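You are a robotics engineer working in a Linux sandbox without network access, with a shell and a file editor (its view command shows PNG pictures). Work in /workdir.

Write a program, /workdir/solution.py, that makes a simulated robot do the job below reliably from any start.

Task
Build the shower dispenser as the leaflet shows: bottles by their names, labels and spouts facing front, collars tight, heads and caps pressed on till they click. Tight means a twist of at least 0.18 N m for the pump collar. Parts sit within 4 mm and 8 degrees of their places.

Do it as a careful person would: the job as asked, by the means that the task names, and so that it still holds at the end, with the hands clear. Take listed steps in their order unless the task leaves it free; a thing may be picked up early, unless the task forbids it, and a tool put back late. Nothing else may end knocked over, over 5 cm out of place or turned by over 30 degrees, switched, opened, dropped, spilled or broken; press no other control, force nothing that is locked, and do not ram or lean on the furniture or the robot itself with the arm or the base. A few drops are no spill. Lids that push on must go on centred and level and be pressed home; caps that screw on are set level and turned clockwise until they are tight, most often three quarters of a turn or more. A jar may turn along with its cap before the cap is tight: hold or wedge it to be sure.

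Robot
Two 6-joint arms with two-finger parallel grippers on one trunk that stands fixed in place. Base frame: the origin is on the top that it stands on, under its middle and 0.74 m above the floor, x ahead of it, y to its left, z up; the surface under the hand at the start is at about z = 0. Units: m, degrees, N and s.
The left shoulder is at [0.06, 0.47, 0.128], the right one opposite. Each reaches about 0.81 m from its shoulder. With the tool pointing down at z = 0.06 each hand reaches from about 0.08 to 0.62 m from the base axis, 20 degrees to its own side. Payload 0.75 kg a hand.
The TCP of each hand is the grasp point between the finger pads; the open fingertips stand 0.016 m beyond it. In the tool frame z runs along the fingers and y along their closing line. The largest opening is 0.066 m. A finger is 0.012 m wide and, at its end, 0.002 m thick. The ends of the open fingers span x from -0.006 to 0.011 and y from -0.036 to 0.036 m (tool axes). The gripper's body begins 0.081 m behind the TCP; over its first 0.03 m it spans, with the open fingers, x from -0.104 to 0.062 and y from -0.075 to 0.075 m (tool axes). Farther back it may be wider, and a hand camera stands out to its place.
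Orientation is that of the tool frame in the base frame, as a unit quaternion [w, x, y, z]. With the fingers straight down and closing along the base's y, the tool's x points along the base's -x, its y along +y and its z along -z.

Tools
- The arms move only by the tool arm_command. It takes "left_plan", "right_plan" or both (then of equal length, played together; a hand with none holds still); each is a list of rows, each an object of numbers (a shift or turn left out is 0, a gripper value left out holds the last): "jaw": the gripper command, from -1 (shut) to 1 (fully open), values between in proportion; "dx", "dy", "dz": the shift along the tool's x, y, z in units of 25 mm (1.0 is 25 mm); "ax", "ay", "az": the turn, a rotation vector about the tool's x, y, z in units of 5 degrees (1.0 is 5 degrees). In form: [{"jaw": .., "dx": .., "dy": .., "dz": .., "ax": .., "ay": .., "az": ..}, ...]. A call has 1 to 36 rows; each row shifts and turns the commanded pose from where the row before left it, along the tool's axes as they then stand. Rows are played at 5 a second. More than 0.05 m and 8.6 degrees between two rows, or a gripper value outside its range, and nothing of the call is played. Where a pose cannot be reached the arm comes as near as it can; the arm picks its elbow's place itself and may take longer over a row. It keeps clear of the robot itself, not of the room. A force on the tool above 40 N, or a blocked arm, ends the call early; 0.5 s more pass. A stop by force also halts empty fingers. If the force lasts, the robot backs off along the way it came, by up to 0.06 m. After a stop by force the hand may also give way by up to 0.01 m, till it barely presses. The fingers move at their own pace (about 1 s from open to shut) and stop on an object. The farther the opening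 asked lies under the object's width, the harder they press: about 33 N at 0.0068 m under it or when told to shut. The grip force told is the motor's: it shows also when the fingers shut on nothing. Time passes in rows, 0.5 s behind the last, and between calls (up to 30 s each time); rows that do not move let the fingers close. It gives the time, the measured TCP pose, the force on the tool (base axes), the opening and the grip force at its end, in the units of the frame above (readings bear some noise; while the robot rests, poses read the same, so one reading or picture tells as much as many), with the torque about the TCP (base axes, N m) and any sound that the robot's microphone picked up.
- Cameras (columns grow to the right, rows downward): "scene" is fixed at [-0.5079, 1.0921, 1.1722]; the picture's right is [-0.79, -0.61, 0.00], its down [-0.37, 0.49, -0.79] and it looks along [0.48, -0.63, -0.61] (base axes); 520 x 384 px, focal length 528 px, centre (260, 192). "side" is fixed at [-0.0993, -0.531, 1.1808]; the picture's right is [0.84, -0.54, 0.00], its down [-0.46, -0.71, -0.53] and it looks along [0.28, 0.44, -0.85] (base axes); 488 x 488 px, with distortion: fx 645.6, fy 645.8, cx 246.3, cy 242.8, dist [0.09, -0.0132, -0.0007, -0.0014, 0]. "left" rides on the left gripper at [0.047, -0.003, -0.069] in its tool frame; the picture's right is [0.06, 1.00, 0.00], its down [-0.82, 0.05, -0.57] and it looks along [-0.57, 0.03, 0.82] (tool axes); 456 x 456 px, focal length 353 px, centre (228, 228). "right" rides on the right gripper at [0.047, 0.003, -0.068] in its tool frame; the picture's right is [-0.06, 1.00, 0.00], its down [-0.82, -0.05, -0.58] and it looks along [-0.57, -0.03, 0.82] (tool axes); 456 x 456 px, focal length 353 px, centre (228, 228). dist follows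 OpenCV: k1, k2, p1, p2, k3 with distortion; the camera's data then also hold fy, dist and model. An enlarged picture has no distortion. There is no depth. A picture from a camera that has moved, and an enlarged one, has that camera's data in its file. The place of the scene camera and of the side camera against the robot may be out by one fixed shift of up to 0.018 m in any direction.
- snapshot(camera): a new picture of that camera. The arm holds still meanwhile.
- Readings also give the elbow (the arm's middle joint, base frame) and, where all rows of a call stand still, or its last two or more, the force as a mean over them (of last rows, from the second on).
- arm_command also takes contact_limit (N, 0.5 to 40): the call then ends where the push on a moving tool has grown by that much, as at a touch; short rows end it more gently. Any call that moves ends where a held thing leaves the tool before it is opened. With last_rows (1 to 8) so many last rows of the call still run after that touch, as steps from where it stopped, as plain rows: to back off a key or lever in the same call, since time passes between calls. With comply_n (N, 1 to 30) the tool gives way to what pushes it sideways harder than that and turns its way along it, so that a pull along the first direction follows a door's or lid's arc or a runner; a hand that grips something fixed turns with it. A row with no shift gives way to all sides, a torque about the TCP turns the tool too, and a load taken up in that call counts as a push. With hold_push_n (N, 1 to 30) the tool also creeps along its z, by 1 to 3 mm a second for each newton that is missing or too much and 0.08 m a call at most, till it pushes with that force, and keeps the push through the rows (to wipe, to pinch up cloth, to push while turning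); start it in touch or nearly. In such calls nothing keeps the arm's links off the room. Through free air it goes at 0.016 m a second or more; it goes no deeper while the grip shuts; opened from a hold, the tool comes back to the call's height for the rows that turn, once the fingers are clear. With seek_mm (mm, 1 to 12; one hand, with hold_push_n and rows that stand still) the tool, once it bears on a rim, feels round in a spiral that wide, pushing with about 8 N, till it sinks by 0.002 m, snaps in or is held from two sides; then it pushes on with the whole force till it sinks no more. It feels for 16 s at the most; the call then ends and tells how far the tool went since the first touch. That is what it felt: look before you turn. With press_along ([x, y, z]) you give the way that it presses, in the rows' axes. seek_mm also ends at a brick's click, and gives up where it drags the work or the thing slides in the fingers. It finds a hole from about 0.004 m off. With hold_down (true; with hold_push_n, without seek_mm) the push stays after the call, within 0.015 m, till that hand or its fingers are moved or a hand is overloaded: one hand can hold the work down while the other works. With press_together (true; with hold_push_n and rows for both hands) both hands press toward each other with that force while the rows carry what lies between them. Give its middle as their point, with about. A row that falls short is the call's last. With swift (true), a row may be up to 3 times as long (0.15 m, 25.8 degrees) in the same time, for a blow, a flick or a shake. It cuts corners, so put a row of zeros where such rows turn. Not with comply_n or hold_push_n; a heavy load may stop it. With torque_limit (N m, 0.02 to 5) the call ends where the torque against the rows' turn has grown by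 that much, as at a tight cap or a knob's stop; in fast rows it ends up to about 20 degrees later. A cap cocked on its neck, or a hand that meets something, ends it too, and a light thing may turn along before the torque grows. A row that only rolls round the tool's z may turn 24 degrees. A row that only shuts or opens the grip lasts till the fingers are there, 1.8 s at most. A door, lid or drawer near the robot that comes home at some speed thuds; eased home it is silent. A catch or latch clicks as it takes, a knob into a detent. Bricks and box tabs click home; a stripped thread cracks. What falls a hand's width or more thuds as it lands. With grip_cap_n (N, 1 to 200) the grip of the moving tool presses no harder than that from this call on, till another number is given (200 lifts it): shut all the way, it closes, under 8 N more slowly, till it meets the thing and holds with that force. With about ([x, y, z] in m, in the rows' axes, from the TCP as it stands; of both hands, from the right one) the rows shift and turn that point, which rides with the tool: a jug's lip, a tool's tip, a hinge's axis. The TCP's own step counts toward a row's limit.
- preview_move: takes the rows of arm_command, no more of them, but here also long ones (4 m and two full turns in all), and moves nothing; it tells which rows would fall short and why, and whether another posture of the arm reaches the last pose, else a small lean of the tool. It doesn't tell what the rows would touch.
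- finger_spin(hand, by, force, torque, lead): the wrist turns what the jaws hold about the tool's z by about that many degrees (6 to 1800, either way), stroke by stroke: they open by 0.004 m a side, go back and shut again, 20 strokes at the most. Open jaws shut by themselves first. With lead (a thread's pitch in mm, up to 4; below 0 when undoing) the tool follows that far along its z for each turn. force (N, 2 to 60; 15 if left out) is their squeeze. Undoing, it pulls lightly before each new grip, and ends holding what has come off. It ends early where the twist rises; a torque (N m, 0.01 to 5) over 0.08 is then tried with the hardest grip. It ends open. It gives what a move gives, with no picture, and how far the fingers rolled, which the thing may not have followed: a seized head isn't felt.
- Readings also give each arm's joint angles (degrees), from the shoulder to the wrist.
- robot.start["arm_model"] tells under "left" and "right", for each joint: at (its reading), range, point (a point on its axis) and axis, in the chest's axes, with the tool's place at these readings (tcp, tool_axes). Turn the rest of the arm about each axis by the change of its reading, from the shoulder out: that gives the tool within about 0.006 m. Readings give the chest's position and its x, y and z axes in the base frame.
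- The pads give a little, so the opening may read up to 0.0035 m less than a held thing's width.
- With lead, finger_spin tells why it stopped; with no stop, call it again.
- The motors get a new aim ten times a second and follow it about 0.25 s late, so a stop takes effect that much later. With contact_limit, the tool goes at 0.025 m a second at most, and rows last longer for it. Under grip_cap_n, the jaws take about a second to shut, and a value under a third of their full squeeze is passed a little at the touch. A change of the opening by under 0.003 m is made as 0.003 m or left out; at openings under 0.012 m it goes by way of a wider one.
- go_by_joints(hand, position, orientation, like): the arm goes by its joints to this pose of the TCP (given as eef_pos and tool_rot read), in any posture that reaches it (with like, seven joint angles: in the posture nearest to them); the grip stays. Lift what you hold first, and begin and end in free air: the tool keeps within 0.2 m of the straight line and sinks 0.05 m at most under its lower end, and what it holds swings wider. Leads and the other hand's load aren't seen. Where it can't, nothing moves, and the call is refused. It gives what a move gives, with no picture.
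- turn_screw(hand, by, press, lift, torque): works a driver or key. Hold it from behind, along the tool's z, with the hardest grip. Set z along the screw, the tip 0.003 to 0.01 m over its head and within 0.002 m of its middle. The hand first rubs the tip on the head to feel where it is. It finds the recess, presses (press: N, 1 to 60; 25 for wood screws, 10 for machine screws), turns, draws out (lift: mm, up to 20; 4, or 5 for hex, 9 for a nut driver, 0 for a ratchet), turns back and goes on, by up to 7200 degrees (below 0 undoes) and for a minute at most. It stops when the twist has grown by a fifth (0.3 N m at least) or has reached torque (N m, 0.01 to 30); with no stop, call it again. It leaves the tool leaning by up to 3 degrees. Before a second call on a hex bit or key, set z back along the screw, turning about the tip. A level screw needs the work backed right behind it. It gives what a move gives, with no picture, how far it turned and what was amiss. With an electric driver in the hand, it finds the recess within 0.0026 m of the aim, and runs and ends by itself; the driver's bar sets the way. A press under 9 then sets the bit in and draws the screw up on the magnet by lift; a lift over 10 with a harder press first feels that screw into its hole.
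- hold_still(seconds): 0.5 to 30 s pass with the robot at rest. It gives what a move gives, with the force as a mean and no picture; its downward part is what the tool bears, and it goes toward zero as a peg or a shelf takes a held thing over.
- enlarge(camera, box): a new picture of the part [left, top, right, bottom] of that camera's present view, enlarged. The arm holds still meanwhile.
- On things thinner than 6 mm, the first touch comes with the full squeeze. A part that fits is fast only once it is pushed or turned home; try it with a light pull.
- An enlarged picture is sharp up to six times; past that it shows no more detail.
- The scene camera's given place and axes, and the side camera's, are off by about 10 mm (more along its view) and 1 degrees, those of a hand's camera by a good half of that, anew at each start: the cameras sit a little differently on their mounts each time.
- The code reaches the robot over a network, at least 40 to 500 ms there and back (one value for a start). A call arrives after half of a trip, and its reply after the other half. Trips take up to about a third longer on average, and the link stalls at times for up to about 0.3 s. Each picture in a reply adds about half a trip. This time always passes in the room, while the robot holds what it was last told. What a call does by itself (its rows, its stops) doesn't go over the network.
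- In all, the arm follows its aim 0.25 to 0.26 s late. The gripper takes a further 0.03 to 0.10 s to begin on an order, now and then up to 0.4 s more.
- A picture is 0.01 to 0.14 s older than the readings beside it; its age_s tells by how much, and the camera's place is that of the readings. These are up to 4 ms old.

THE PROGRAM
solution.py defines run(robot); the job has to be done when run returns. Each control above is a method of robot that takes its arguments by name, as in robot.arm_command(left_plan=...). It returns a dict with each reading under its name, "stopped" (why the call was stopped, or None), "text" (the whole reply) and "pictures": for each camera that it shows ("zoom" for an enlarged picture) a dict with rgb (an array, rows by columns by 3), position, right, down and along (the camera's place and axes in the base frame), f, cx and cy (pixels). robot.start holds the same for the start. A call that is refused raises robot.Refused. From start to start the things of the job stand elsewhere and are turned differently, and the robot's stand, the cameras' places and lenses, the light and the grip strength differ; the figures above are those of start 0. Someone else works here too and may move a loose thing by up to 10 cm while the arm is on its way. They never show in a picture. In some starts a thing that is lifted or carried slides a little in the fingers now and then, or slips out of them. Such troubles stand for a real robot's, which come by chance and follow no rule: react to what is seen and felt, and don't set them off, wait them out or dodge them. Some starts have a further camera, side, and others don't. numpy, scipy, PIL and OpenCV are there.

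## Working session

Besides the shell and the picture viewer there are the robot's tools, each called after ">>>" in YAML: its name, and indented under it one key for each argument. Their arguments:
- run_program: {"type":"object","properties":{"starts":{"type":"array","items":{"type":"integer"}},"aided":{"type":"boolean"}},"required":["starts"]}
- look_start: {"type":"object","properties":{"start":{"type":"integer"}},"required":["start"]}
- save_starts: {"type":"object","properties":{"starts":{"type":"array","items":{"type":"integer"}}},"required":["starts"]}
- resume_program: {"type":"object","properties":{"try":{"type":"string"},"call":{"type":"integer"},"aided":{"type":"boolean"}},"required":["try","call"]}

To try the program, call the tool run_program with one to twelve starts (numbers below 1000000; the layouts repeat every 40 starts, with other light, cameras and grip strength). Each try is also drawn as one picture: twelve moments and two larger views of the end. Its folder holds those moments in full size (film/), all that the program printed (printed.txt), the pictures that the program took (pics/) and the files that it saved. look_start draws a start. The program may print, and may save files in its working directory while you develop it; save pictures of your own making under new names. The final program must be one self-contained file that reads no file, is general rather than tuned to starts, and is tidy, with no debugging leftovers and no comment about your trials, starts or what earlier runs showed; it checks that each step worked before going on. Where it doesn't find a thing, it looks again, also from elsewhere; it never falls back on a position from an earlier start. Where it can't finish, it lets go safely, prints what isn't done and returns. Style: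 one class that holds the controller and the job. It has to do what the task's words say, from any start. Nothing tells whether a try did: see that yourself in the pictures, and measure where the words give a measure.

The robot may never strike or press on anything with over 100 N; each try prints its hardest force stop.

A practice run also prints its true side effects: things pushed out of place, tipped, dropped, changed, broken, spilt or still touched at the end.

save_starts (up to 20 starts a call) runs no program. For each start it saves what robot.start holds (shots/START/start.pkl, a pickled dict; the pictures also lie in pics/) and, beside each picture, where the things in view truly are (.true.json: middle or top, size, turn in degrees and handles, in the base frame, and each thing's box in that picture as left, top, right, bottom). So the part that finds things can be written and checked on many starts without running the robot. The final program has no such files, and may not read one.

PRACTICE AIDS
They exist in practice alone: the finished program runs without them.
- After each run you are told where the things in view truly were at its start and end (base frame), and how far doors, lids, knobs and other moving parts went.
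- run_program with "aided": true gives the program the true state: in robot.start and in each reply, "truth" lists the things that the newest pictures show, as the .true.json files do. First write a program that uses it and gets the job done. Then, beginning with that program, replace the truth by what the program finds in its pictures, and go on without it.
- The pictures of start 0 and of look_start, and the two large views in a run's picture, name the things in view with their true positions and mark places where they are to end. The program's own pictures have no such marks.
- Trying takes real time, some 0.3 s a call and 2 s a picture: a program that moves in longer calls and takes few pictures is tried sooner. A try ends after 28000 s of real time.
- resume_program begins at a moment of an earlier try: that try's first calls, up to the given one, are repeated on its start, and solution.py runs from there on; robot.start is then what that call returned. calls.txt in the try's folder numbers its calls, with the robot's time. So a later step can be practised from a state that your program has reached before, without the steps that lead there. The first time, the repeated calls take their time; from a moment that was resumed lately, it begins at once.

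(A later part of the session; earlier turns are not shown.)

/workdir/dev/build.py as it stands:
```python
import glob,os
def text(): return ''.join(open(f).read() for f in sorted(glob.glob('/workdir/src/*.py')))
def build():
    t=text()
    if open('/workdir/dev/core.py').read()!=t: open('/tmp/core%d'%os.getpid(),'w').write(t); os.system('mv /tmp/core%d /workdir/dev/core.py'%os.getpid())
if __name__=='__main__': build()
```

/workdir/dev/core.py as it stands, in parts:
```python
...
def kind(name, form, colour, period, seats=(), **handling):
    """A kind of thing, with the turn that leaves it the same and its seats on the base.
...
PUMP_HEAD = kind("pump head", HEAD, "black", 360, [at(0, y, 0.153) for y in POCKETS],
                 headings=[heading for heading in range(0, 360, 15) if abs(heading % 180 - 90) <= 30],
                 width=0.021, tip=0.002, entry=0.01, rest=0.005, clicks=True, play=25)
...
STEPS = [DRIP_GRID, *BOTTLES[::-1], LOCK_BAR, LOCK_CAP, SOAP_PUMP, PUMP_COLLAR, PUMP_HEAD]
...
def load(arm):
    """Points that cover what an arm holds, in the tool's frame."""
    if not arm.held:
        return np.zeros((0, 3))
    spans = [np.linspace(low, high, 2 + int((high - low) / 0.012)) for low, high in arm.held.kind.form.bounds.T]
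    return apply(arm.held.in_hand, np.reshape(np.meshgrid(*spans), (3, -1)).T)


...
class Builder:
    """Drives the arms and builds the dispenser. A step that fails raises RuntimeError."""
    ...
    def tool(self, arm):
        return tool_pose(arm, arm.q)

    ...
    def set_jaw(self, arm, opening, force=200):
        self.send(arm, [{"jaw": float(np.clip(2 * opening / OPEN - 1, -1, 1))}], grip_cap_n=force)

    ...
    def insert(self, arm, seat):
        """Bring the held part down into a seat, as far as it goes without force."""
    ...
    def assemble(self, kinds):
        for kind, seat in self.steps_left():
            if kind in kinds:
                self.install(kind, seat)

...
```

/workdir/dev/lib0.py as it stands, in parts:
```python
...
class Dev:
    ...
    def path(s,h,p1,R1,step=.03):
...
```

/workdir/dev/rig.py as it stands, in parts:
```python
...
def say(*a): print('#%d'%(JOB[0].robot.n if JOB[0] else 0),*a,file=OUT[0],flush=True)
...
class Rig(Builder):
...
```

View /workdir/runs/067_start129/film.png

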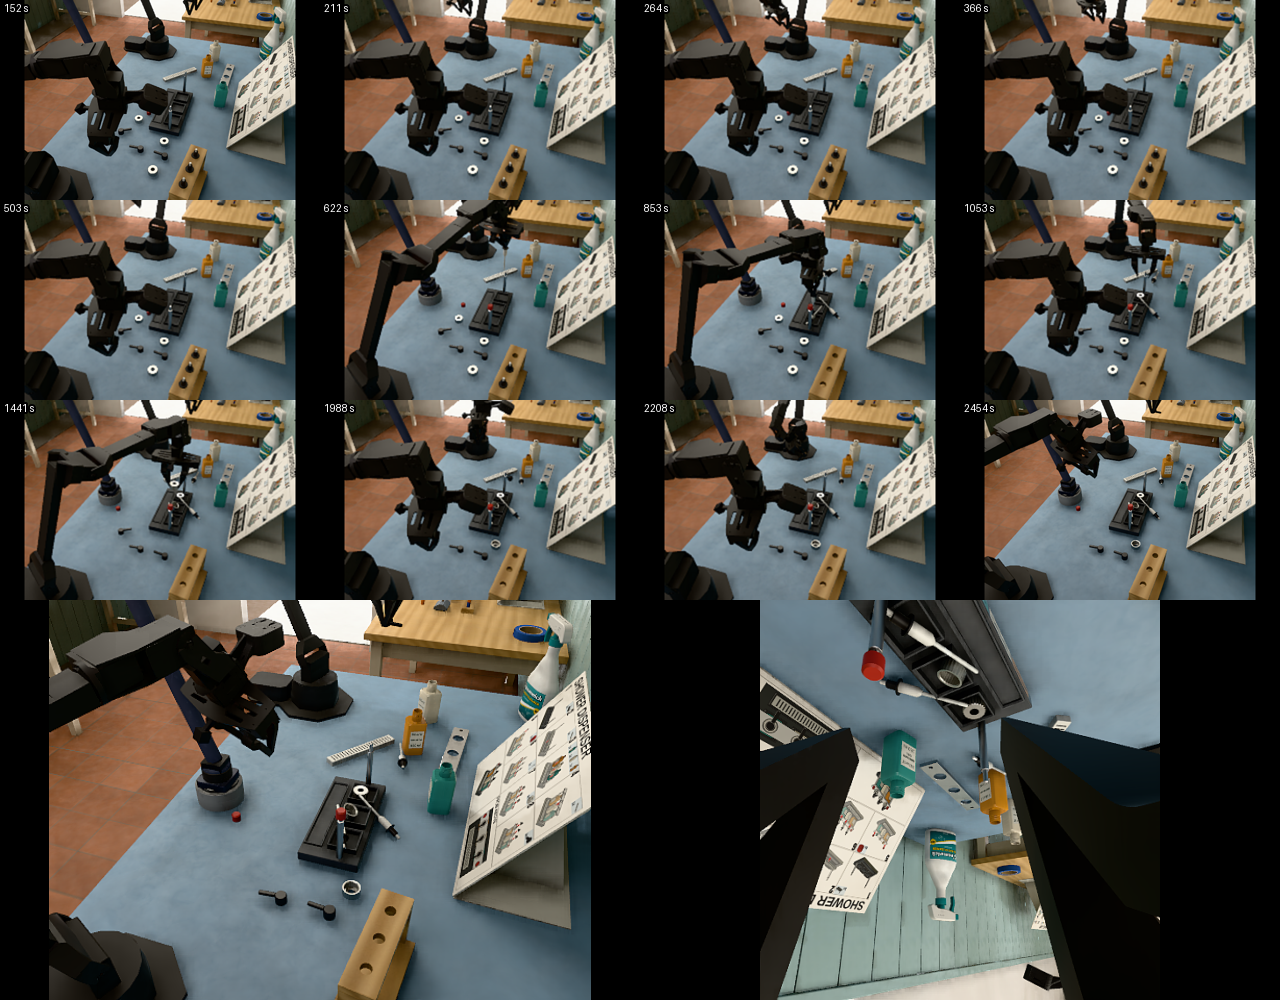

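```bash
cd /workdir
cat > solution.py <<'EOF'
import sys; sys.path.insert(0,'/workdir/dev')
import rig
from rig import *
done=[]
def aim(j,arm,seat,base):
    p=arm.held
    if p.kind is PUMP_HEAD and not any(p is q for q in done):
        done.append(p); say('INJECT drop',p.kind.name)
        arm.held=None; j.set_jaw(arm,p.kind.width+.008); p.pose,p.lost=j.tool(arm)@p.in_hand,True
        raise RuntimeError('injected slip')
    return Builder.aim(j,arm,seat,base)
Rig.aim=aim
def run(robot):
    rig.run(robot, ck=('051_129',80), then=lambda j: j.assemble(STEPS))
EOF
```

```text
(no output)
```

>>> resume_program:
  try: "051_start129"
  call: 80

```text
start 129: the program ran to its end; ended at 3146 s after 1746 calls; force stops 1, the hardest at 40 N; side effects: none; picture: runs/068_start129/film.png
truly, at the start (base frame, m): lock bar middle [0.464, 0.321, 0.004], turned -95.0 degrees; drip grid middle [0.244, 0.269, 0.007], turned 49.0 degrees; shampoo dispenser bottle middle [0.365, 0.311, 0.056], turned 21.0 degrees; soap pump middle [0.42, -0.273, 0.074], turned -97.0 degrees; conditioner dispenser bottle middle [0.378, 0.474, 0.056], turned -52.0 degrees; soap pump middle [0.414, -0.323, 0.074], turned -97.0 degrees; shower gel dispenser bottle middle [0.455, 0.11, 0.056], turned -81.0 degrees; soap pump middle [0.408, -0.372, 0.074], turned -97.0 degrees; pump collar middle [0.168, -0.09, 0.008], turned -134.0 degrees; pump head middle [0.142, -0.164, 0.009], turned 120.0 degrees; pump collar middle [0.297, -0.17, 0.008], turned -53.0 degrees; pump head middle [0.214, -0.227, 0.009], turned -85.0 degrees; pump collar middle [0.297, -0.294, 0.008], turned -85.0 degrees; pump head middle [0.302, -0.228, 0.009], turned -96.0 degrees; lock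 cap middle [0.153, -0.003, 0.008], turned -28.0 degrees; lock cap middle [0.192, -0.041, 0.008], turned -97.0 degrees
truly, at the end (base frame, m): lock bar middle [0.301, 0.0, 0.115], turned 90.0 degrees; drip grid middle [0.244, -0.001, 0.029], turned -90.0 degrees; shampoo dispenser bottle middle [0.301, 0.072, 0.078], turned -90.0 degrees; soap pump middle [0.301, 0.071, 0.1], turned -42.0 degrees; conditioner dispenser bottle middle [0.3, 0.0, 0.078], turned -92.0 degrees; soap pump middle [0.3, 0.0, 0.1], turned -61.0 degrees; shower gel dispenser bottle middle [0.301, -0.072, 0.078], turned -90.0 degrees; soap pump middle [0.3, -0.071, 0.1], turned -76.0 degrees; pump collar middle [0.301, 0.072, 0.131], turned -171.0 degrees; pump head middle [0.286, 0.072, 0.162], turned -91.0 degrees; pump collar middle [0.3, 0.0, 0.131], turned -65.0 degrees; pump head middle [0.285, -0.071, 0.162], turned -91.0 degrees; pump collar middle [0.301, -0.072, 0.131], turned 60.0 degrees; pump head middle [0.285, 0.0, 0.162], turned -90.0 degrees; lock cap middle [0.3, 0.113, 0.127], turned -12.0 degrees; lock cap middle [0.3, -0.113, 0.127], turned 164.0 degrees
Trying again: injected slip
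Trying again: the pump head does not go into its seat
Trying again: stopped in row 5 (left hand): the force on the tool passed its limit at 40 N (the readings are from after the stop); the commanded pose is now the measured one
Trying again: the pump head does not sit in its place
Trying again: injected slip
Trying again: injected slip
Trying again: the pump head does not sit in its place
Trying again: the pump head does not sit in its place
Trying again: the right arm fell short of its way
DONE
```

```bash
cd /workdir && python3 dev/lint.py && cp dev/core.py solution.py && cp solution.py solution_069.py && diff solution_060.py solution.py; grep -vE "OVERHANG|stroke" runs/068_start129/log.txt | grep -B14 -A3 "STOP" | cut -c1-130
```

```text
unused globals []
unknown attrs [] unused methods []
unused locals spot {'score'}
unused locals tool {'self'}
lines 2071 long []
862a863,870
> def lodged(views, kind, pose, others):
>     """Fit a large part that has dropped into its seat, or lies level on top of it and a little aside."""
>     poses = [pose @ at(z=rise, yaw=yaw) for rise in (0, kind.entry) for yaw in range(-20, 21, 2)]
>     starts = [start for view in views for start in slide(view, kind.form, poses, np.eye(3)[:2], 0.04, others)[:5]]
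>     return max((fit(views, kind.form, start, (0.004,) * 3 + (2,) * 3, (10, 7, 5, 4, 3, 3), others)
>                 for start in [pose] + starts), key=lambda found: found.quality * found.count**0.5)
> 
> 
1462a1471,1487
>     def lies_on_seat(self, part):
>         """Whether a part that was lost over one of its seats has dropped onto it."""
>         kind, others = part.kind, self.obstacles(part)
>         if part.pose is None or part.pose[2, 3] < FLOOR / 2:
>             return False
>         seat = min(self.free_seats(kind), key=lambda seat: apart(seat, part.pose)) @ at(z=kind.rest)
>         if norm((seat - part.pose)[:2, 3]) > 0.09:
>             return False
>         arm = self.nearer_arm(seat)
>         match, away, least = (perched, 0.17, 0.68) if kind.rest else (lodged, 0.28, 0.55)
>         views = self.look_from(arm, [gaze(arm, seat[:3, 3], roll, 0, away, 0.24) for roll in (-70, 0, 70)])
>         found = match(views, kind, seat, others)
>         covers = [contrast(view, kind, found.pose, others) for view in views]
>         if found.quality > least and np.median(covers) > 0.4:
>             part.pose, part.lost = found.pose, False
>         return not part.lost
> 
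1466c1491
<         if thing.kind is SOAP_PUMP and self.hangs_somewhere(thing):
---
>         if self.hangs_somewhere(thing) if thing.kind is SOAP_PUMP else self.lies_on_seat(thing):
#1151    lower [ 0.1  0.4 14.4] -> [ 0.1 -1.  12.8 -0.9 -0.6  0.1] BLOCKED
#1159    WIGGLE 8 [ 0.5 -1.4 12.7 -0.6 -0.2 -0.4]
#1161    grip [ 0.   0.3  0.4  0.  -0.  -0.1] q0.57 w0.0172 
#1161    aim refit [ 0.8 -0.5  0.   0.   0.  -0. ] q0.45 n15 
#1167    lower [ 0.   0.3 16. ] -> [ 0.1 -0.8 12.3 -0.9 -0.6 -0.2] BLOCKED
#1175    WIGGLE 8 [ 0.1 -1.3 12.4 -0.7 -0.2 -0.1]
#1177    grip [-0.4 -0.1  0.6 -0.   0.3 -0.5] q0.56 w0.0172 
#1177    aim refit [ 0.5 -0.6  0.   0.   0.  -0. ] q0.61 n15 
#1183    lower [ 0.  -0.2 14.7] -> [ 0.2 -0.2 11.4 -0.8 -0.4  0.1] BLOCKED
#1191    WIGGLE 8 [ 0.9 -1.3 11.2 -0.3 -0.3 -0.1]
#1191  TROUBLE the pump head does not go into its seat
#1193    grip [ 1.9 -0.3 -2.2 -0.3 55.2  0.6] q1.00 w0.0172 SLID
#1194    LANDING (0.140 0.320 0.000 y45 t0)
#1197    grip [ 1.3  0.2  0.3  0.   0.6 -0.3] q0.90 w0.0172 
#1206   STOP stopped in row 5 (left hand): the force on the tool passed its limit at 40 N (the readings are from after the 
#1208    grip [-1.2 -0.  -0.5  0.  -0.5 -0. ] q0.60 w0.0172 
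#1209    LANDING (0.140 0.320 0.000 y90 t0)
#1212    grip [-0.9  0.1  1.   0.  -0.  -0.3] q0.78 w0.0172 
```

>>> run_program:
  starts: [170,171,172,173,174,175,176,177,178,179]

```text
start 170: the program ran to its end; ended at 2146 s after 1183 calls; force stops 0; side effects: none; picture: runs/069_start170/film.png
truly, at the start (base frame, m): lock bar middle [0.313, 0.382, 0.004], turned -94.0 degrees; drip grid middle [0.159, 0.215, 0.007], turned 107.0 degrees; shampoo dispenser bottle middle [0.423, 0.269, 0.056], turned -52.0 degrees; soap pump middle [0.411, -0.345, 0.074], turned -97.0 degrees; conditioner dispenser bottle middle [0.508, 0.269, 0.056], turned 46.0 degrees; soap pump middle [0.405, -0.395, 0.074], turned -97.0 degrees; shower gel dispenser bottle middle [0.425, 0.112, 0.056], turned -70.0 degrees; soap pump middle [0.399, -0.444, 0.074], turned -97.0 degrees; pump collar middle [0.384, -0.184, 0.008], turned -57.0 degrees; pump head middle [0.336, -0.251, 0.009], turned -64.0 degrees; pump collar middle [0.413, -0.269, 0.008], turned -62.0 degrees; pump head middle [0.184, -0.226, 0.009], turned 127.0 degrees; pump collar middle [0.313, -0.38, 0.008], turned -119.0 degrees; pump head middle [0.215, -0.403, 0.009], turned -79.0 degrees; lock cap middle [0.11, -0.026, 0.008], turned 152.0 degrees; lock cap middle [0.134, -0.072, 0.008], turned -69.0 degrees
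truly, at the end (base frame, m): lock bar middle [0.3, -0.05, 0.115], turned 90.0 degrees; drip grid middle [0.244, -0.05, 0.029], turned 90.0 degrees; shampoo dispenser bottle middle [0.3, 0.021, 0.078], turned -92.0 degrees; soap pump middle [0.3, 0.021, 0.1], turned -66.0 degrees; conditioner dispenser bottle middle [0.3, -0.05, 0.078], turned -91.0 degrees; soap pump middle [0.3, -0.05, 0.1], turned -57.0 degrees; shower gel dispenser bottle middle [0.3, -0.122, 0.078], turned -92.0 degrees; soap pump middle [0.299, -0.122, 0.1], turned 43.0 degrees; pump collar middle [0.3, 0.021, 0.131], turned -112.0 degrees; pump head middle [0.285, 0.021, 0.162], turned -90.0 degrees; pump collar middle [0.3, -0.05, 0.131], turned 111.0 degrees; pump head middle [0.285, -0.05, 0.162], turned -90.0 degrees; pump collar middle [0.3, -0.122, 0.131], turned -67.0 degrees; pump head middle [0.285, -0.122, 0.162], turned -91.0 degrees; lock cap middle [0.3, 0.063, 0.127], turned -117.0 degrees; lock cap middle [0.3, -0.163, 0.127], turned -129.0 degrees
The dispenser is built.

start 171: the program ran to its end; ended at 2187 s after 1215 calls; force stops 0; side effects: none; picture: runs/069_start171/film.png
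truly, at the start (base frame, m): lock bar middle [0.186, 0.247, 0.004], turned -84.0 degrees; drip grid middle [-0.011, 0.256, 0.007], turned -55.0 degrees; shampoo dispenser bottle middle [0.287, 0.253, 0.056], turned -11.0 degrees; soap pump middle [0.333, -0.243, 0.074], turned -91.0 degrees; conditioner dispenser bottle middle [0.399, 0.367, 0.056], turned 46.0 degrees; soap pump middle [0.332, -0.293, 0.074], turned -91.0 degrees; shower gel dispenser bottle middle [0.327, -0.013, 0.056], turned 171.0 degrees; soap pump middle [0.331, -0.343, 0.074], turned -91.0 degrees; pump collar middle [0.243, -0.262, 0.008], turned -99.0 degrees; pump head middle [0.164, -0.254, 0.009], turned 25.0 degrees; pump collar middle [0.199, -0.328, 0.008], turned -113.0 degrees; pump head middle [0.029, -0.231, 0.009], turned 43.0 degrees; pump collar middle [0.241, -0.388, 0.008], turned -64.0 degrees; pump head middle [0.081, -0.324, 0.009], turned -117.0 degrees; lock cap middle [0.083, 0.014, 0.008], turned 19.0 degrees; lock cap middle [0.062, -0.102, 0.008], turned 4.0 degrees
truly, at the end (base frame, m): lock bar middle [0.2, -0.051, 0.115], turned -90.0 degrees; drip grid middle [0.144, -0.05, 0.029], turned 90.0 degrees; shampoo dispenser bottle middle [0.2, 0.022, 0.078], turned -92.0 degrees; soap pump middle [0.2, 0.022, 0.1], turned -62.0 degrees; conditioner dispenser bottle middle [0.201, -0.05, 0.078], turned -90.0 degrees; soap pump middle [0.201, -0.05, 0.1], turned -48.0 degrees; shower gel dispenser bottle middle [0.199, -0.122, 0.078], turned -90.0 degrees; soap pump middle [0.2, -0.122, 0.1], turned -31.0 degrees; pump collar middle [0.2, 0.022, 0.131], turned -48.0 degrees; pump head middle [0.185, 0.022, 0.162], turned -90.0 degrees; pump collar middle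 [0.201, -0.05, 0.131], turned -74.0 degrees; pump head middle [0.186, -0.05, 0.162], turned -90.0 degrees; pump collar middle [0.199, -0.122, 0.131], turned 36.0 degrees; pump head middle [0.185, -0.122, 0.162], turned -90.0 degrees; lock cap middle [0.2, 0.063, 0.127], turned 1.0 degrees; lock cap middle [0.2, -0.163, 0.127], turned 20.0 degrees
The dispenser is built.

start 172: the program ran to its end; ended at 2152 s after 1200 calls; force stops 0; side effects: none; picture: runs/069_start172/film.png
truly, at the start (base frame, m): lock bar middle [0.284, 0.343, 0.004], turned 77.0 degrees; drip grid middle [0.119, 0.244, 0.007], turned -92.0 degrees; shampoo dispenser bottle middle [0.359, 0.159, 0.056], turned -115.0 degrees; soap pump middle [0.427, -0.284, 0.074], turned -96.0 degrees; conditioner dispenser bottle middle [0.393, 0.316, 0.056], turned 124.0 degrees; soap pump middle [0.422, -0.333, 0.074], turned -96.0 degrees; shower gel dispenser bottle middle [0.413, 0.053, 0.056], turned -81.0 degrees; soap pump middle [0.417, -0.383, 0.074], turned -96.0 degrees; pump collar middle [0.333, -0.225, 0.008], turned -106.0 degrees; pump head middle [0.186, -0.216, 0.009], turned 137.0 degrees; pump collar middle [0.309, -0.317, 0.008], turned -80.0 degrees; pump head middle [0.103, -0.216, 0.009], turned 79.0 degrees; pump collar middle [0.296, -0.375, 0.008], turned -157.0 degrees; pump head middle [0.298, -0.427, 0.009], turned -101.0 degrees; lock cap middle [0.199, 0.042, 0.008], turned 2.0 degrees; lock cap middle [0.096, -0.075, 0.008], turned 96.0 degrees
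truly, at the end (base frame, m): lock bar middle [0.299, -0.05, 0.115], turned -90.0 degrees; drip grid middle [0.244, -0.049, 0.029], turned -90.0 degrees; shampoo dispenser bottle middle [0.301, 0.023, 0.078], turned -90.0 degrees; conditioner dispenser bottle middle [0.3, -0.05, 0.078], turned -92.0 degrees; soap pump middle [0.3, -0.051, 0.1], turned -52.0 degrees; shower gel dispenser bottle middle [0.3, -0.122, 0.078], turned -92.0 degrees; soap pump middle [0.3, -0.122, 0.1], turned -155.0 degrees; pump collar middle [0.301, 0.023, 0.131], turned -67.0 degrees; pump head middle [0.286, 0.023, 0.162], turned -90.0 degrees; pump collar middle [0.3, -0.05, 0.131], turned -117.0 degrees; pump head middle [0.285, -0.05, 0.162], turned -90.0 degrees; pump collar middle [0.3, -0.122, 0.131], turned 164.0 degrees; pump head middle [0.286, -0.122, 0.162], turned -90.0 degrees; lock cap middle [0.3, 0.063, 0.127], turned 121.0 degrees; lock cap middle [0.3, -0.163, 0.127], turned -69.0 degrees; pump stand middle [0.421, -0.334, 0.054], turned -97.0 degrees
The dispenser is built.

start 173: the program ran to its end; ended at 2309 s after 1187 calls; force stops 0; side effects: none; picture: runs/069_start173/film.png
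truly, at the start (base frame, m): lock bar middle [0.289, 0.268, 0.004], turned 84.0 degrees; drip grid middle [0.128, 0.296, 0.007], turned 20.0 degrees; shampoo dispenser bottle middle [0.468, 0.239, 0.056], turned 90.0 degrees; soap pump middle [0.416, -0.228, 0.074], turned -64.0 degrees; conditioner dispenser bottle middle [0.424, 0.318, 0.056], turned 104.0 degrees; soap pump middle [0.438, -0.273, 0.074], turned -64.0 degrees; shower gel dispenser bottle middle [0.466, 0.076, 0.056], turned -69.0 degrees; soap pump middle [0.46, -0.318, 0.074], turned -64.0 degrees; pump collar middle [0.42, -0.116, 0.008], turned -81.0 degrees; pump head middle [0.105, -0.082, 0.009], turned -106.0 degrees; pump collar middle [0.313, -0.226, 0.008], turned -84.0 degrees; pump head middle [0.179, -0.266, 0.009], turned 92.0 degrees; pump collar middle [0.312, -0.373, 0.008], turned -114.0 degrees; pump head middle [0.31, -0.3, 0.009], turned 123.0 degrees; lock cap middle [0.188, 0.075, 0.008], turned -93.0 degrees; lock cap middle [0.291, -0.169, 0.008], turned 122.0 degrees
truly, at the end (base frame, m): lock bar middle [0.3, -0.001, 0.115], turned 90.0 degrees; drip grid middle [0.244, 0.0, 0.029], turned -90.0 degrees; shampoo dispenser bottle middle [0.3, 0.072, 0.078], turned -91.0 degrees; soap pump middle [0.3, 0.072, 0.1], turned -32.0 degrees; conditioner dispenser bottle middle [0.3, 0.0, 0.078], turned -92.0 degrees; soap pump middle [0.3, 0.0, 0.1], turned -29.0 degrees; shower gel dispenser bottle middle [0.3, -0.073, 0.078], turned -90.0 degrees; soap pump middle [0.3, -0.073, 0.1], turned -31.0 degrees; pump collar middle [0.3, 0.072, 0.131], turned 64.0 degrees; pump head middle [0.285, 0.072, 0.162], turned -90.0 degrees; pump collar middle [0.3, 0.0, 0.131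], turned -77.0 degrees; pump head middle [0.286, 0.0, 0.162], turned -90.0 degrees; pump collar middle [0.3, -0.073, 0.131], turned -150.0 degrees; pump head middle [0.285, -0.073, 0.162], turned -90.0 degrees; lock cap middle [0.3, 0.113, 0.127], turned 42.0 degrees; lock cap middle [0.3, -0.113, 0.127], turned 48.0 degrees
The dispenser is built.

start 174: the program ran to its end; ended at 2549 s after 1185 calls; force stops 0; side effects: none; picture: runs/069_start174/film.png
truly, at the start (base frame, m): lock bar middle [0.024, 0.223, 0.004], turned 9.0 degrees; drip grid middle [0.337, 0.093, 0.007], turned 91.0 degrees; shampoo dispenser bottle middle [0.248, 0.231, 0.056], turned -103.0 degrees; soap pump middle [0.403, -0.232, 0.074], turned -101.0 degrees; conditioner dispenser bottle middle [0.33, 0.354, 0.056], turned -97.0 degrees; soap pump middle [0.393, -0.281, 0.074], turned -101.0 degrees; shower gel dispenser bottle middle [0.342, 0.245, 0.056], turned 92.0 degrees; soap pump middle [0.384, -0.33, 0.074], turned -101.0 degrees; pump collar middle [0.361, -0.123, 0.008], turned -120.0 degrees; pump head middle [0.209, -0.158, 0.009], turned -66.0 degrees; pump collar middle [0.252, -0.23, 0.008], turned -97.0 degrees; pump head middle [0.104, -0.158, 0.009], turned -86.0 degrees; pump collar middle [0.3, -0.304, 0.008], turned -66.0 degrees; pump head middle [0.168, -0.234, 0.009], turned -73.0 degrees; lock cap middle [0.131, 0.03, 0.008], turned -127.0 degrees; lock cap middle [0.115, -0.03, 0.008], turned 60.0 degrees
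truly, at the end (base frame, m): lock bar middle [0.25, 0.05, 0.115], turned 90.0 degrees; drip grid middle [0.194, 0.05, 0.029], turned 90.0 degrees; shampoo dispenser bottle middle [0.25, 0.121, 0.078], turned -91.0 degrees; soap pump middle [0.25, 0.121, 0.1], turned -177.0 degrees; conditioner dispenser bottle middle [0.25, 0.05, 0.078], turned -91.0 degrees; soap pump middle [0.25, 0.05, 0.1], turned -63.0 degrees; shower gel dispenser bottle middle [0.249, -0.022, 0.078], turned -92.0 degrees; soap pump middle [0.25, -0.023, 0.1], turned -62.0 degrees; pump collar middle [0.25, 0.121, 0.131], turned 53.0 degrees; pump head middle [0.235, 0.121, 0.162], turned -90.0 degrees; pump collar middle [0.25, 0.05, 0.131], turned -89.0 degrees; pump head middle [0.235, 0.05, 0.162], turned -90.0 degrees; pump collar middle [0.249, -0.022, 0.131], turned 1.0 degrees; pump head middle [0.235, -0.023, 0.162], turned -90.0 degrees; lock cap middle [0.25, 0.163, 0.127], turned -67.0 degrees; lock cap middle [0.25, -0.063, 0.127], turned 91.0 degrees
The dispenser is built.

start 175: the program ran to its end; ended at 2015 s after 1209 calls; force stops 0; side effects: none; picture: runs/069_start175/film.png
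truly, at the start (base frame, m): lock bar middle [0.227, 0.318, 0.004], turned -90.0 degrees; drip grid middle [0.109, 0.224, 0.007], turned -91.0 degrees; shampoo dispenser bottle middle [0.376, 0.292, 0.056], turned -97.0 degrees; soap pump middle [0.419, -0.195, 0.074], turned -91.0 degrees; conditioner dispenser bottle middle [0.354, 0.398, 0.056], turned -90.0 degrees; soap pump middle [0.418, -0.245, 0.074], turned -91.0 degrees; shower gel dispenser bottle middle [0.308, 0.257, 0.056], turned -84.0 degrees; soap pump middle [0.417, -0.295, 0.074], turned -91.0 degrees; pump collar middle [0.377, -0.055, 0.008], turned -42.0 degrees; pump head middle [0.22, -0.185, 0.009], turned -86.0 degrees; pump collar middle [0.331, -0.28, 0.008], turned -56.0 degrees; pump head middle [0.129, -0.267, 0.009], turned -117.0 degrees; pump collar middle [0.258, -0.364, 0.008], turned -174.0 degrees; pump head middle [0.256, -0.258, 0.009], turned -79.0 degrees; lock cap middle [0.143, 0.091, 0.008], turned -2.0 degrees; lock cap middle [0.11, -0.005, 0.008], turned -85.0 degrees
truly, at the end (base frame, m): lock bar middle [0.249, 0.0, 0.115], turned -90.0 degrees; drip grid middle [0.194, 0.0, 0.029], turned -90.0 degrees; shampoo dispenser bottle middle [0.249, 0.071, 0.078], turned -90.0 degrees; soap pump middle [0.249, 0.071, 0.1], turned -94.0 degrees; conditioner dispenser bottle middle [0.25, 0.0, 0.078], turned -90.0 degrees; soap pump middle [0.25, 0.0, 0.1], turned -58.0 degrees; shower gel dispenser bottle middle [0.25, -0.072, 0.078], turned -88.0 degrees; soap pump middle [0.25, -0.072, 0.1], turned -13.0 degrees; pump collar middle [0.249, 0.071, 0.131], turned -2.0 degrees; pump head middle [0.234, 0.072, 0.162], turned -90.0 degrees; pump collar middle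 [0.25, 0.0, 0.131], turned 11.0 degrees; pump head middle [0.236, -0.072, 0.162], turned -90.0 degrees; pump collar middle [0.25, -0.072, 0.131], turned -59.0 degrees; pump head middle [0.235, 0.0, 0.162], turned -90.0 degrees; lock cap middle [0.25, 0.113, 0.127], turned 104.0 degrees; lock cap middle [0.25, -0.113, 0.127], turned 38.0 degrees
The dispenser is built.

start 176: the program ran to its end; ended at 2766 s after 1293 calls; force stops 0; side effects: none; picture: runs/069_start176/film.png
truly, at the start (base frame, m): lock bar middle [0.257, 0.389, 0.004], turned -91.0 degrees; drip grid middle [-0.002, 0.287, 0.007], turned -171.0 degrees; shampoo dispenser bottle middle [0.342, 0.41, 0.056], turned -59.0 degrees; soap pump middle [0.445, -0.114, 0.074], turned -94.0 degrees; conditioner dispenser bottle middle [0.471, 0.477, 0.056], turned -151.0 degrees; soap pump middle [0.441, -0.164, 0.074], turned -94.0 degrees; shower gel dispenser bottle middle [0.37, 0.293, 0.056], turned -76.0 degrees; soap pump middle [0.437, -0.214, 0.074], turned -94.0 degrees; pump collar middle [0.322, -0.063, 0.008], turned -67.0 degrees; pump head middle [0.178, -0.071, 0.009], turned -99.0 degrees; pump collar middle [0.304, -0.134, 0.008], turned 135.0 degrees; pump head middle [0.091, -0.076, 0.009], turned -125.0 degrees; pump collar middle [0.239, -0.16, 0.008], turned -102.0 degrees; pump head middle [0.241, -0.217, 0.009], turned -95.0 degrees; lock cap middle [0.17, 0.259, 0.008], turned 123.0 degrees; lock cap middle [0.107, 0.049, 0.008], turned -116.0 degrees
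truly, at the end (base frame, m): lock bar middle [0.25, 0.1, 0.115], turned -90.0 degrees; drip grid middle [0.195, 0.1, 0.029], turned -90.0 degrees; shampoo dispenser bottle middle [0.251, 0.171, 0.078], turned -89.0 degrees; soap pump middle [0.251, 0.171, 0.1], turned -47.0 degrees; conditioner dispenser bottle middle [0.249, 0.099, 0.078], turned -90.0 degrees; soap pump middle [0.25, 0.1, 0.1], turned -64.0 degrees; shower gel dispenser bottle middle [0.25, 0.028, 0.078], turned -92.0 degrees; soap pump middle [0.25, 0.028, 0.1], turned -65.0 degrees; pump collar middle [0.251, 0.171, 0.132], turned -12.0 degrees; pump head middle [0.236, 0.171, 0.162], turned -90.0 degrees; pump collar middle [0.249, 0.099, 0.131], turned -97.0 degrees; pump head middle [0.235, 0.1, 0.162], turned -90.0 degrees; pump collar middle [0.25, 0.028, 0.131], turned -95.0 degrees; pump head middle [0.235, 0.028, 0.162], turned -90.0 degrees; lock cap middle [0.25, 0.213, 0.127], turned 138.0 degrees; lock cap middle [0.25, -0.013, 0.127], turned -12.0 degrees
The dispenser is built.

start 177: the program ran to its end; ended at 2164 s after 1236 calls; force stops 0; side effects: none; picture: runs/069_start177/film.png
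truly, at the start (base frame, m): lock bar middle [0.469, 0.267, 0.004], turned 97.0 degrees; drip grid middle [0.024, 0.131, 0.007], turned 1.0 degrees; shampoo dispenser bottle middle [0.325, 0.269, 0.056], turned -111.0 degrees; soap pump middle [0.385, -0.238, 0.074], turned -97.0 degrees; conditioner dispenser bottle middle [0.307, 0.42, 0.056], turned -145.0 degrees; soap pump middle [0.379, -0.287, 0.074], turned -97.0 degrees; shower gel dispenser bottle middle [0.366, 0.131, 0.056], turned -92.0 degrees; soap pump middle [0.372, -0.337, 0.074], turned -97.0 degrees; pump collar middle [0.356, -0.089, 0.008], turned -91.0 degrees; pump head middle [0.159, -0.174, 0.009], turned -74.0 degrees; pump collar middle [0.247, -0.261, 0.008], turned 148.0 degrees; pump head middle [0.065, -0.228, 0.009], turned -69.0 degrees; pump collar middle [0.231, -0.371, 0.008], turned -67.0 degrees; pump head middle [0.164, -0.373, 0.009], turned 139.0 degrees; lock cap middle [0.105, 0.045, 0.008], turned 87.0 degrees; lock cap middle [0.12, 0.002, 0.008], turned -56.0 degrees
truly, at the end (base frame, m): lock bar middle [0.249, 0.0, 0.115], turned -90.0 degrees; drip grid middle [0.194, 0.0, 0.029], turned -90.0 degrees; shampoo dispenser bottle middle [0.25, 0.071, 0.078], turned -90.0 degrees; soap pump middle [0.25, 0.071, 0.1], turned -46.0 degrees; conditioner dispenser bottle middle [0.251, 0.001, 0.078], turned -90.0 degrees; soap pump middle [0.251, 0.0, 0.1], turned -45.0 degrees; shower gel dispenser bottle middle [0.25, -0.071, 0.078], turned -91.0 degrees; soap pump middle [0.25, -0.072, 0.1], turned -60.0 degrees; pump collar middle [0.25, 0.071, 0.131], turned 169.0 degrees; pump head middle [0.235, 0.071, 0.162], turned -89.0 degrees; pump collar middle [0.251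, 0.001, 0.131], turned 59.0 degrees; pump head middle [0.236, 0.0, 0.162], turned -91.0 degrees; pump collar middle [0.25, -0.071, 0.131], turned -26.0 degrees; pump head middle [0.236, -0.072, 0.162], turned -90.0 degrees; lock cap middle [0.25, 0.113, 0.127], turned 41.0 degrees; lock cap middle [0.25, -0.113, 0.127], turned 49.0 degrees
The dispenser is built.

start 178: the program ran to its end; ended at 2454 s after 1259 calls; force stops 0; side effects: none; picture: runs/069_start178/film.png
truly, at the start (base frame, m): lock bar middle [0.454, 0.361, 0.004], turned 87.0 degrees; drip grid middle [0.007, 0.259, 0.007], turned -113.0 degrees; shampoo dispenser bottle middle [0.19, 0.31, 0.056], turned 89.0 degrees; soap pump middle [0.395, -0.071, 0.074], turned -103.0 degrees; conditioner dispenser bottle middle [0.354, 0.499, 0.056], turned -66.0 degrees; soap pump middle [0.384, -0.12, 0.074], turned -103.0 degrees; shower gel dispenser bottle middle [0.354, 0.279, 0.056], turned 153.0 degrees; soap pump middle [0.373, -0.168, 0.074], turned -103.0 degrees; pump collar middle [0.242, -0.095, 0.008], turned -98.0 degrees; pump head middle [0.149, -0.075, 0.009], turned -94.0 degrees; pump collar middle [0.255, -0.15, 0.008], turned -62.0 degrees; pump head middle [0.046, -0.105, 0.009], turned -102.0 degrees; pump collar middle [0.292, -0.255, 0.008], turned -70.0 degrees; pump head middle [0.153, -0.265, 0.009], turned -75.0 degrees; lock cap middle [0.058, 0.116, 0.008], turned -37.0 degrees; lock cap middle [0.091, 0.076, 0.008], turned -68.0 degrees
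truly, at the end (base frame, m): lock bar middle [0.253, 0.093, 0.115], turned -91.0 degrees; drip grid middle [0.198, 0.093, 0.029], turned -91.0 degrees; shampoo dispenser bottle middle [0.255, 0.165, 0.078], turned -92.0 degrees; soap pump middle [0.255, 0.165, 0.1], turned 148.0 degrees; conditioner dispenser bottle middle [0.253, 0.093, 0.078], turned -91.0 degrees; soap pump middle [0.253, 0.093, 0.1], turned -73.0 degrees; shower gel dispenser bottle middle [0.252, 0.021, 0.078], turned -91.0 degrees; soap pump middle [0.253, 0.021, 0.1], turned -93.0 degrees; pump collar middle [0.255, 0.165, 0.131], turned 13.0 degrees; pump head middle [0.24, 0.165, 0.162], turned -91.0 degrees; pump collar middle [0.253, 0.093, 0.131], turned 51.0 degrees; pump head middle [0.239, 0.093, 0.162], turned -91.0 degrees; pump collar middle [0.252, 0.021, 0.131], turned 40.0 degrees; pump head middle [0.238, 0.021, 0.162], turned -91.0 degrees; lock cap middle [0.252, -0.02, 0.127], turned -23.0 degrees; lock cap middle [0.256, 0.206, 0.127], turned -39.0 degrees
The dispenser is built.

start 179: the program ran to its end; ended at 2128 s after 1188 calls; force stops 0; side effects: none; picture: runs/069_start179/film.png
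truly, at the start (base frame, m): lock bar middle [0.268, 0.367, 0.004], turned -114.0 degrees; drip grid middle [0.481, 0.309, 0.007], turned 101.0 degrees; shampoo dispenser bottle middle [0.391, 0.365, 0.056], turned -127.0 degrees; soap pump middle [0.445, -0.095, 0.074], turned -75.0 degrees; conditioner dispenser bottle middle [0.319, 0.553, 0.056], turned 105.0 degrees; soap pump middle [0.458, -0.143, 0.074], turned -75.0 degrees; shower gel dispenser bottle middle [0.469, 0.144, 0.056], turned -85.0 degrees; soap pump middle [0.471, -0.191, 0.074], turned -75.0 degrees; pump collar middle [0.318, -0.158, 0.008], turned -108.0 degrees; pump head middle [0.17, -0.111, 0.009], turned 103.0 degrees; pump collar middle [0.316, -0.216, 0.008], turned -92.0 degrees; pump head middle [0.233, -0.216, 0.009], turned -78.0 degrees; pump collar middle [0.351, -0.303, 0.008], turned -175.0 degrees; pump head middle [0.262, -0.316, 0.009], turned -13.0 degrees; lock cap middle [0.096, 0.073, 0.008], turned -40.0 degrees; lock cap middle [0.171, 0.009, 0.008], turned -146.0 degrees
truly, at the end (base frame, m): lock bar middle [0.299, 0.049, 0.115], turned -90.0 degrees; drip grid middle [0.245, 0.049, 0.029], turned -90.0 degrees; shampoo dispenser bottle middle [0.3, 0.122, 0.078], turned -88.0 degrees; soap pump middle [0.3, 0.121, 0.1], turned -27.0 degrees; conditioner dispenser bottle middle [0.3, 0.049, 0.078], turned -92.0 degrees; soap pump middle [0.3, 0.049, 0.1], turned -38.0 degrees; shower gel dispenser bottle middle [0.3, -0.022, 0.078], turned -91.0 degrees; soap pump middle [0.3, -0.022, 0.1], turned -45.0 degrees; pump collar middle [0.3, 0.122, 0.131], turned -117.0 degrees; pump head middle [0.285, 0.122, 0.162], turned -91.0 degrees; pump collar middle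 [0.3, 0.049, 0.131], turned 21.0 degrees; pump head middle [0.285, 0.049, 0.162], turned -91.0 degrees; pump collar middle [0.3, -0.022, 0.131], turned -108.0 degrees; pump head middle [0.286, -0.022, 0.162], turned -90.0 degrees; lock cap middle [0.3, -0.063, 0.127], turned -54.0 degrees; lock cap middle [0.3, 0.163, 0.127], turned -101.0 degrees
The dispenser is built.
```

```bash
cd /workdir && cmp solution.py solution_069.py && echo "solution.py is the tested file"
cd dev && python3 - <<'EOF'
import glob,pickle,collections,re
def strokes(run):
    L=[l.split() for l in open('/workdir/runs/%s/calls.txt'%run)]; T=[float(l[1]) for l in L]; out=[];cur=None
    for i in range(1,len(L)):
        d=T[i]-T[i-1]; k=L[i][3]
        if k=='snapshot':
            if cur and sum(x>3.2 and x<4.6 for x in cur[1])>=1 and sum(x<1.3 for x in cur[1])>=2 and i>700 and 'p' not in cur[2]: out.append('#%d '%cur[0]+' '.join('%.1f'%x for x in cur[1]))
            cur=[i,[],'']
        elif cur:
            cur[1].append(d)
            if k!='arm_command' and len(cur[1])<6: cur[2]+='p'
    return out
for s in strokes('069_start176')[:13]: print(s[:230])
C=collections.Counter()
for f in glob.glob('/workdir/runs/0[45]*/shots.pkl'):
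    S=pickle.load(open(f,'rb')); T=[s['truth'] for s in S if s['truth']][-12:]; seen={}
    for tt in T:
        if any(t['name']=='pump head' and t['centre'][2]>.15 for t in tt):
            for t in tt:
                if t['name']=='pump collar' and t['centre'][2]>.1: seen[round(t['centre'][1]/.036)]=t['centre'][2]
    for z in seen.values():
        C[z]+=1
        if z>.1314: print(f,z)
print(C)
EOF
```

```text
solution.py is the tested file
#786 3.0 2.2 1.4 1.6 1.4 4.2 4.2 4.2 4.2 2.9 1.4 1.4 1.4 1.4 1.4 1.4 1.3 1.4 1.4 1.4 1.6 1.4 2.8 1.2 5.6 1.1 0.5 0.5 1.2 0.7 4.6
#929 3.0 2.2 1.4 1.6 1.4 4.2 4.3 4.1 4.5 3.0 1.5 1.5 1.4 1.5 1.4 1.4 1.5 1.4 1.3 1.5 1.6 1.5 3.1 1.1 5.8 1.3 0.5 0.5 1.2 0.6 3.8
#1066 2.9 2.3 1.4 1.6 1.4 4.4 4.2 4.3 4.3 3.2 1.4 1.4 1.4 1.3 1.4 1.7 1.5 2.8 0.7 0.5 1.6 0.6 3.2
Counter({0.131: 138})
```

View /workdir/runs/069_start178/film.png

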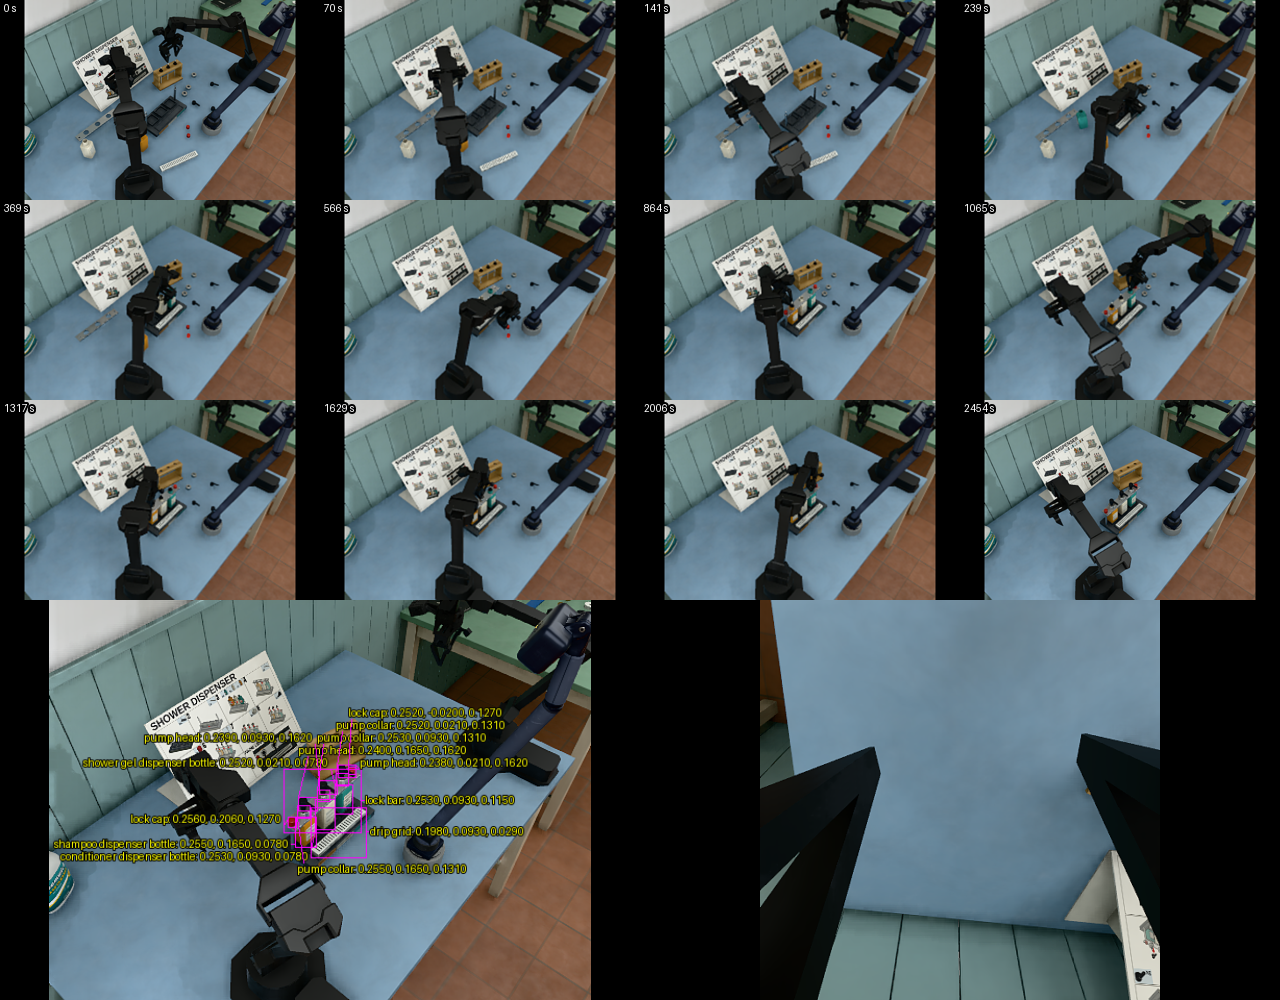

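```bash
cd /workdir && cmp solution.py solution_069.py && echo same && python3 -c "import ast;t=ast.parse(open('solution.py').read());print([n.name for n in t.body if isinstance(n,(ast.ClassDef,ast.FunctionDef))])" && wc -l solution.py && (grep -nE "open\(|pickle|np\.load|imread|imwrite|truth" solution.py || echo "no file access or truth")
```

```text
same
['turn', 'at', 'frame', 'inverse', 'apply', 'twist', 'untwist', 'bearing', 'wrap', 'tilt', 'apart', 'hand_pose', 'elbow_pose', 'forward', 'backward', 'joint_errors', 'stand_pose', 'tool_pose', 'camera_mount', 'motor_angles', 'within_reach', 'read_pose', 'jacobian', 'calibrate', 'line', 'rectangle', 'ring', 'box', 'rod', 'shape', 'joined', 'detail', 'outline', 'hidden', 'distance', 'finger_corners', 'finger_shape', 'rounded_square', 'kind', 'make_part', 'camera_frame', 'make_view', 'place_view', 'pixels', 'plane', 'sample', 'visible_edges', 'nearest_edges', 'fit', 'edge_maps', 'peaks', 'slide', 'best_fit', 'refit', 'usual_colour', 'table_colour', 'tints', 'sighting', 'sight_fingers', 'sight_base', 'spot_base', 'filled', 'colour_mask', 'evidence', 'stencil', 'spot', 'filling', 'best_views', 'contrast', 'overhang', 'examine', 'departure', 'in_fingers', 'plainly_at', 'perched', 'lodged', 'room_around', 'surest', 'find', 'lettering', 'label_marks', 'make_arm', 'lead', 'start_afresh', 'outlook', 'straight', 'paced', 'row', 'short_rows', 'gaze', 'grasp', 'eased', 'nudged', 'poke', 'over_top', 'on_axis', 'bearing_down', 'arm_balls', 'clearances', 'holds', 'pairs', 'free_spots', 'gaps_along', 'load', 'raised', 'routes', 'Builder', 'run']
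2071 solution.py
no file access or truth
```

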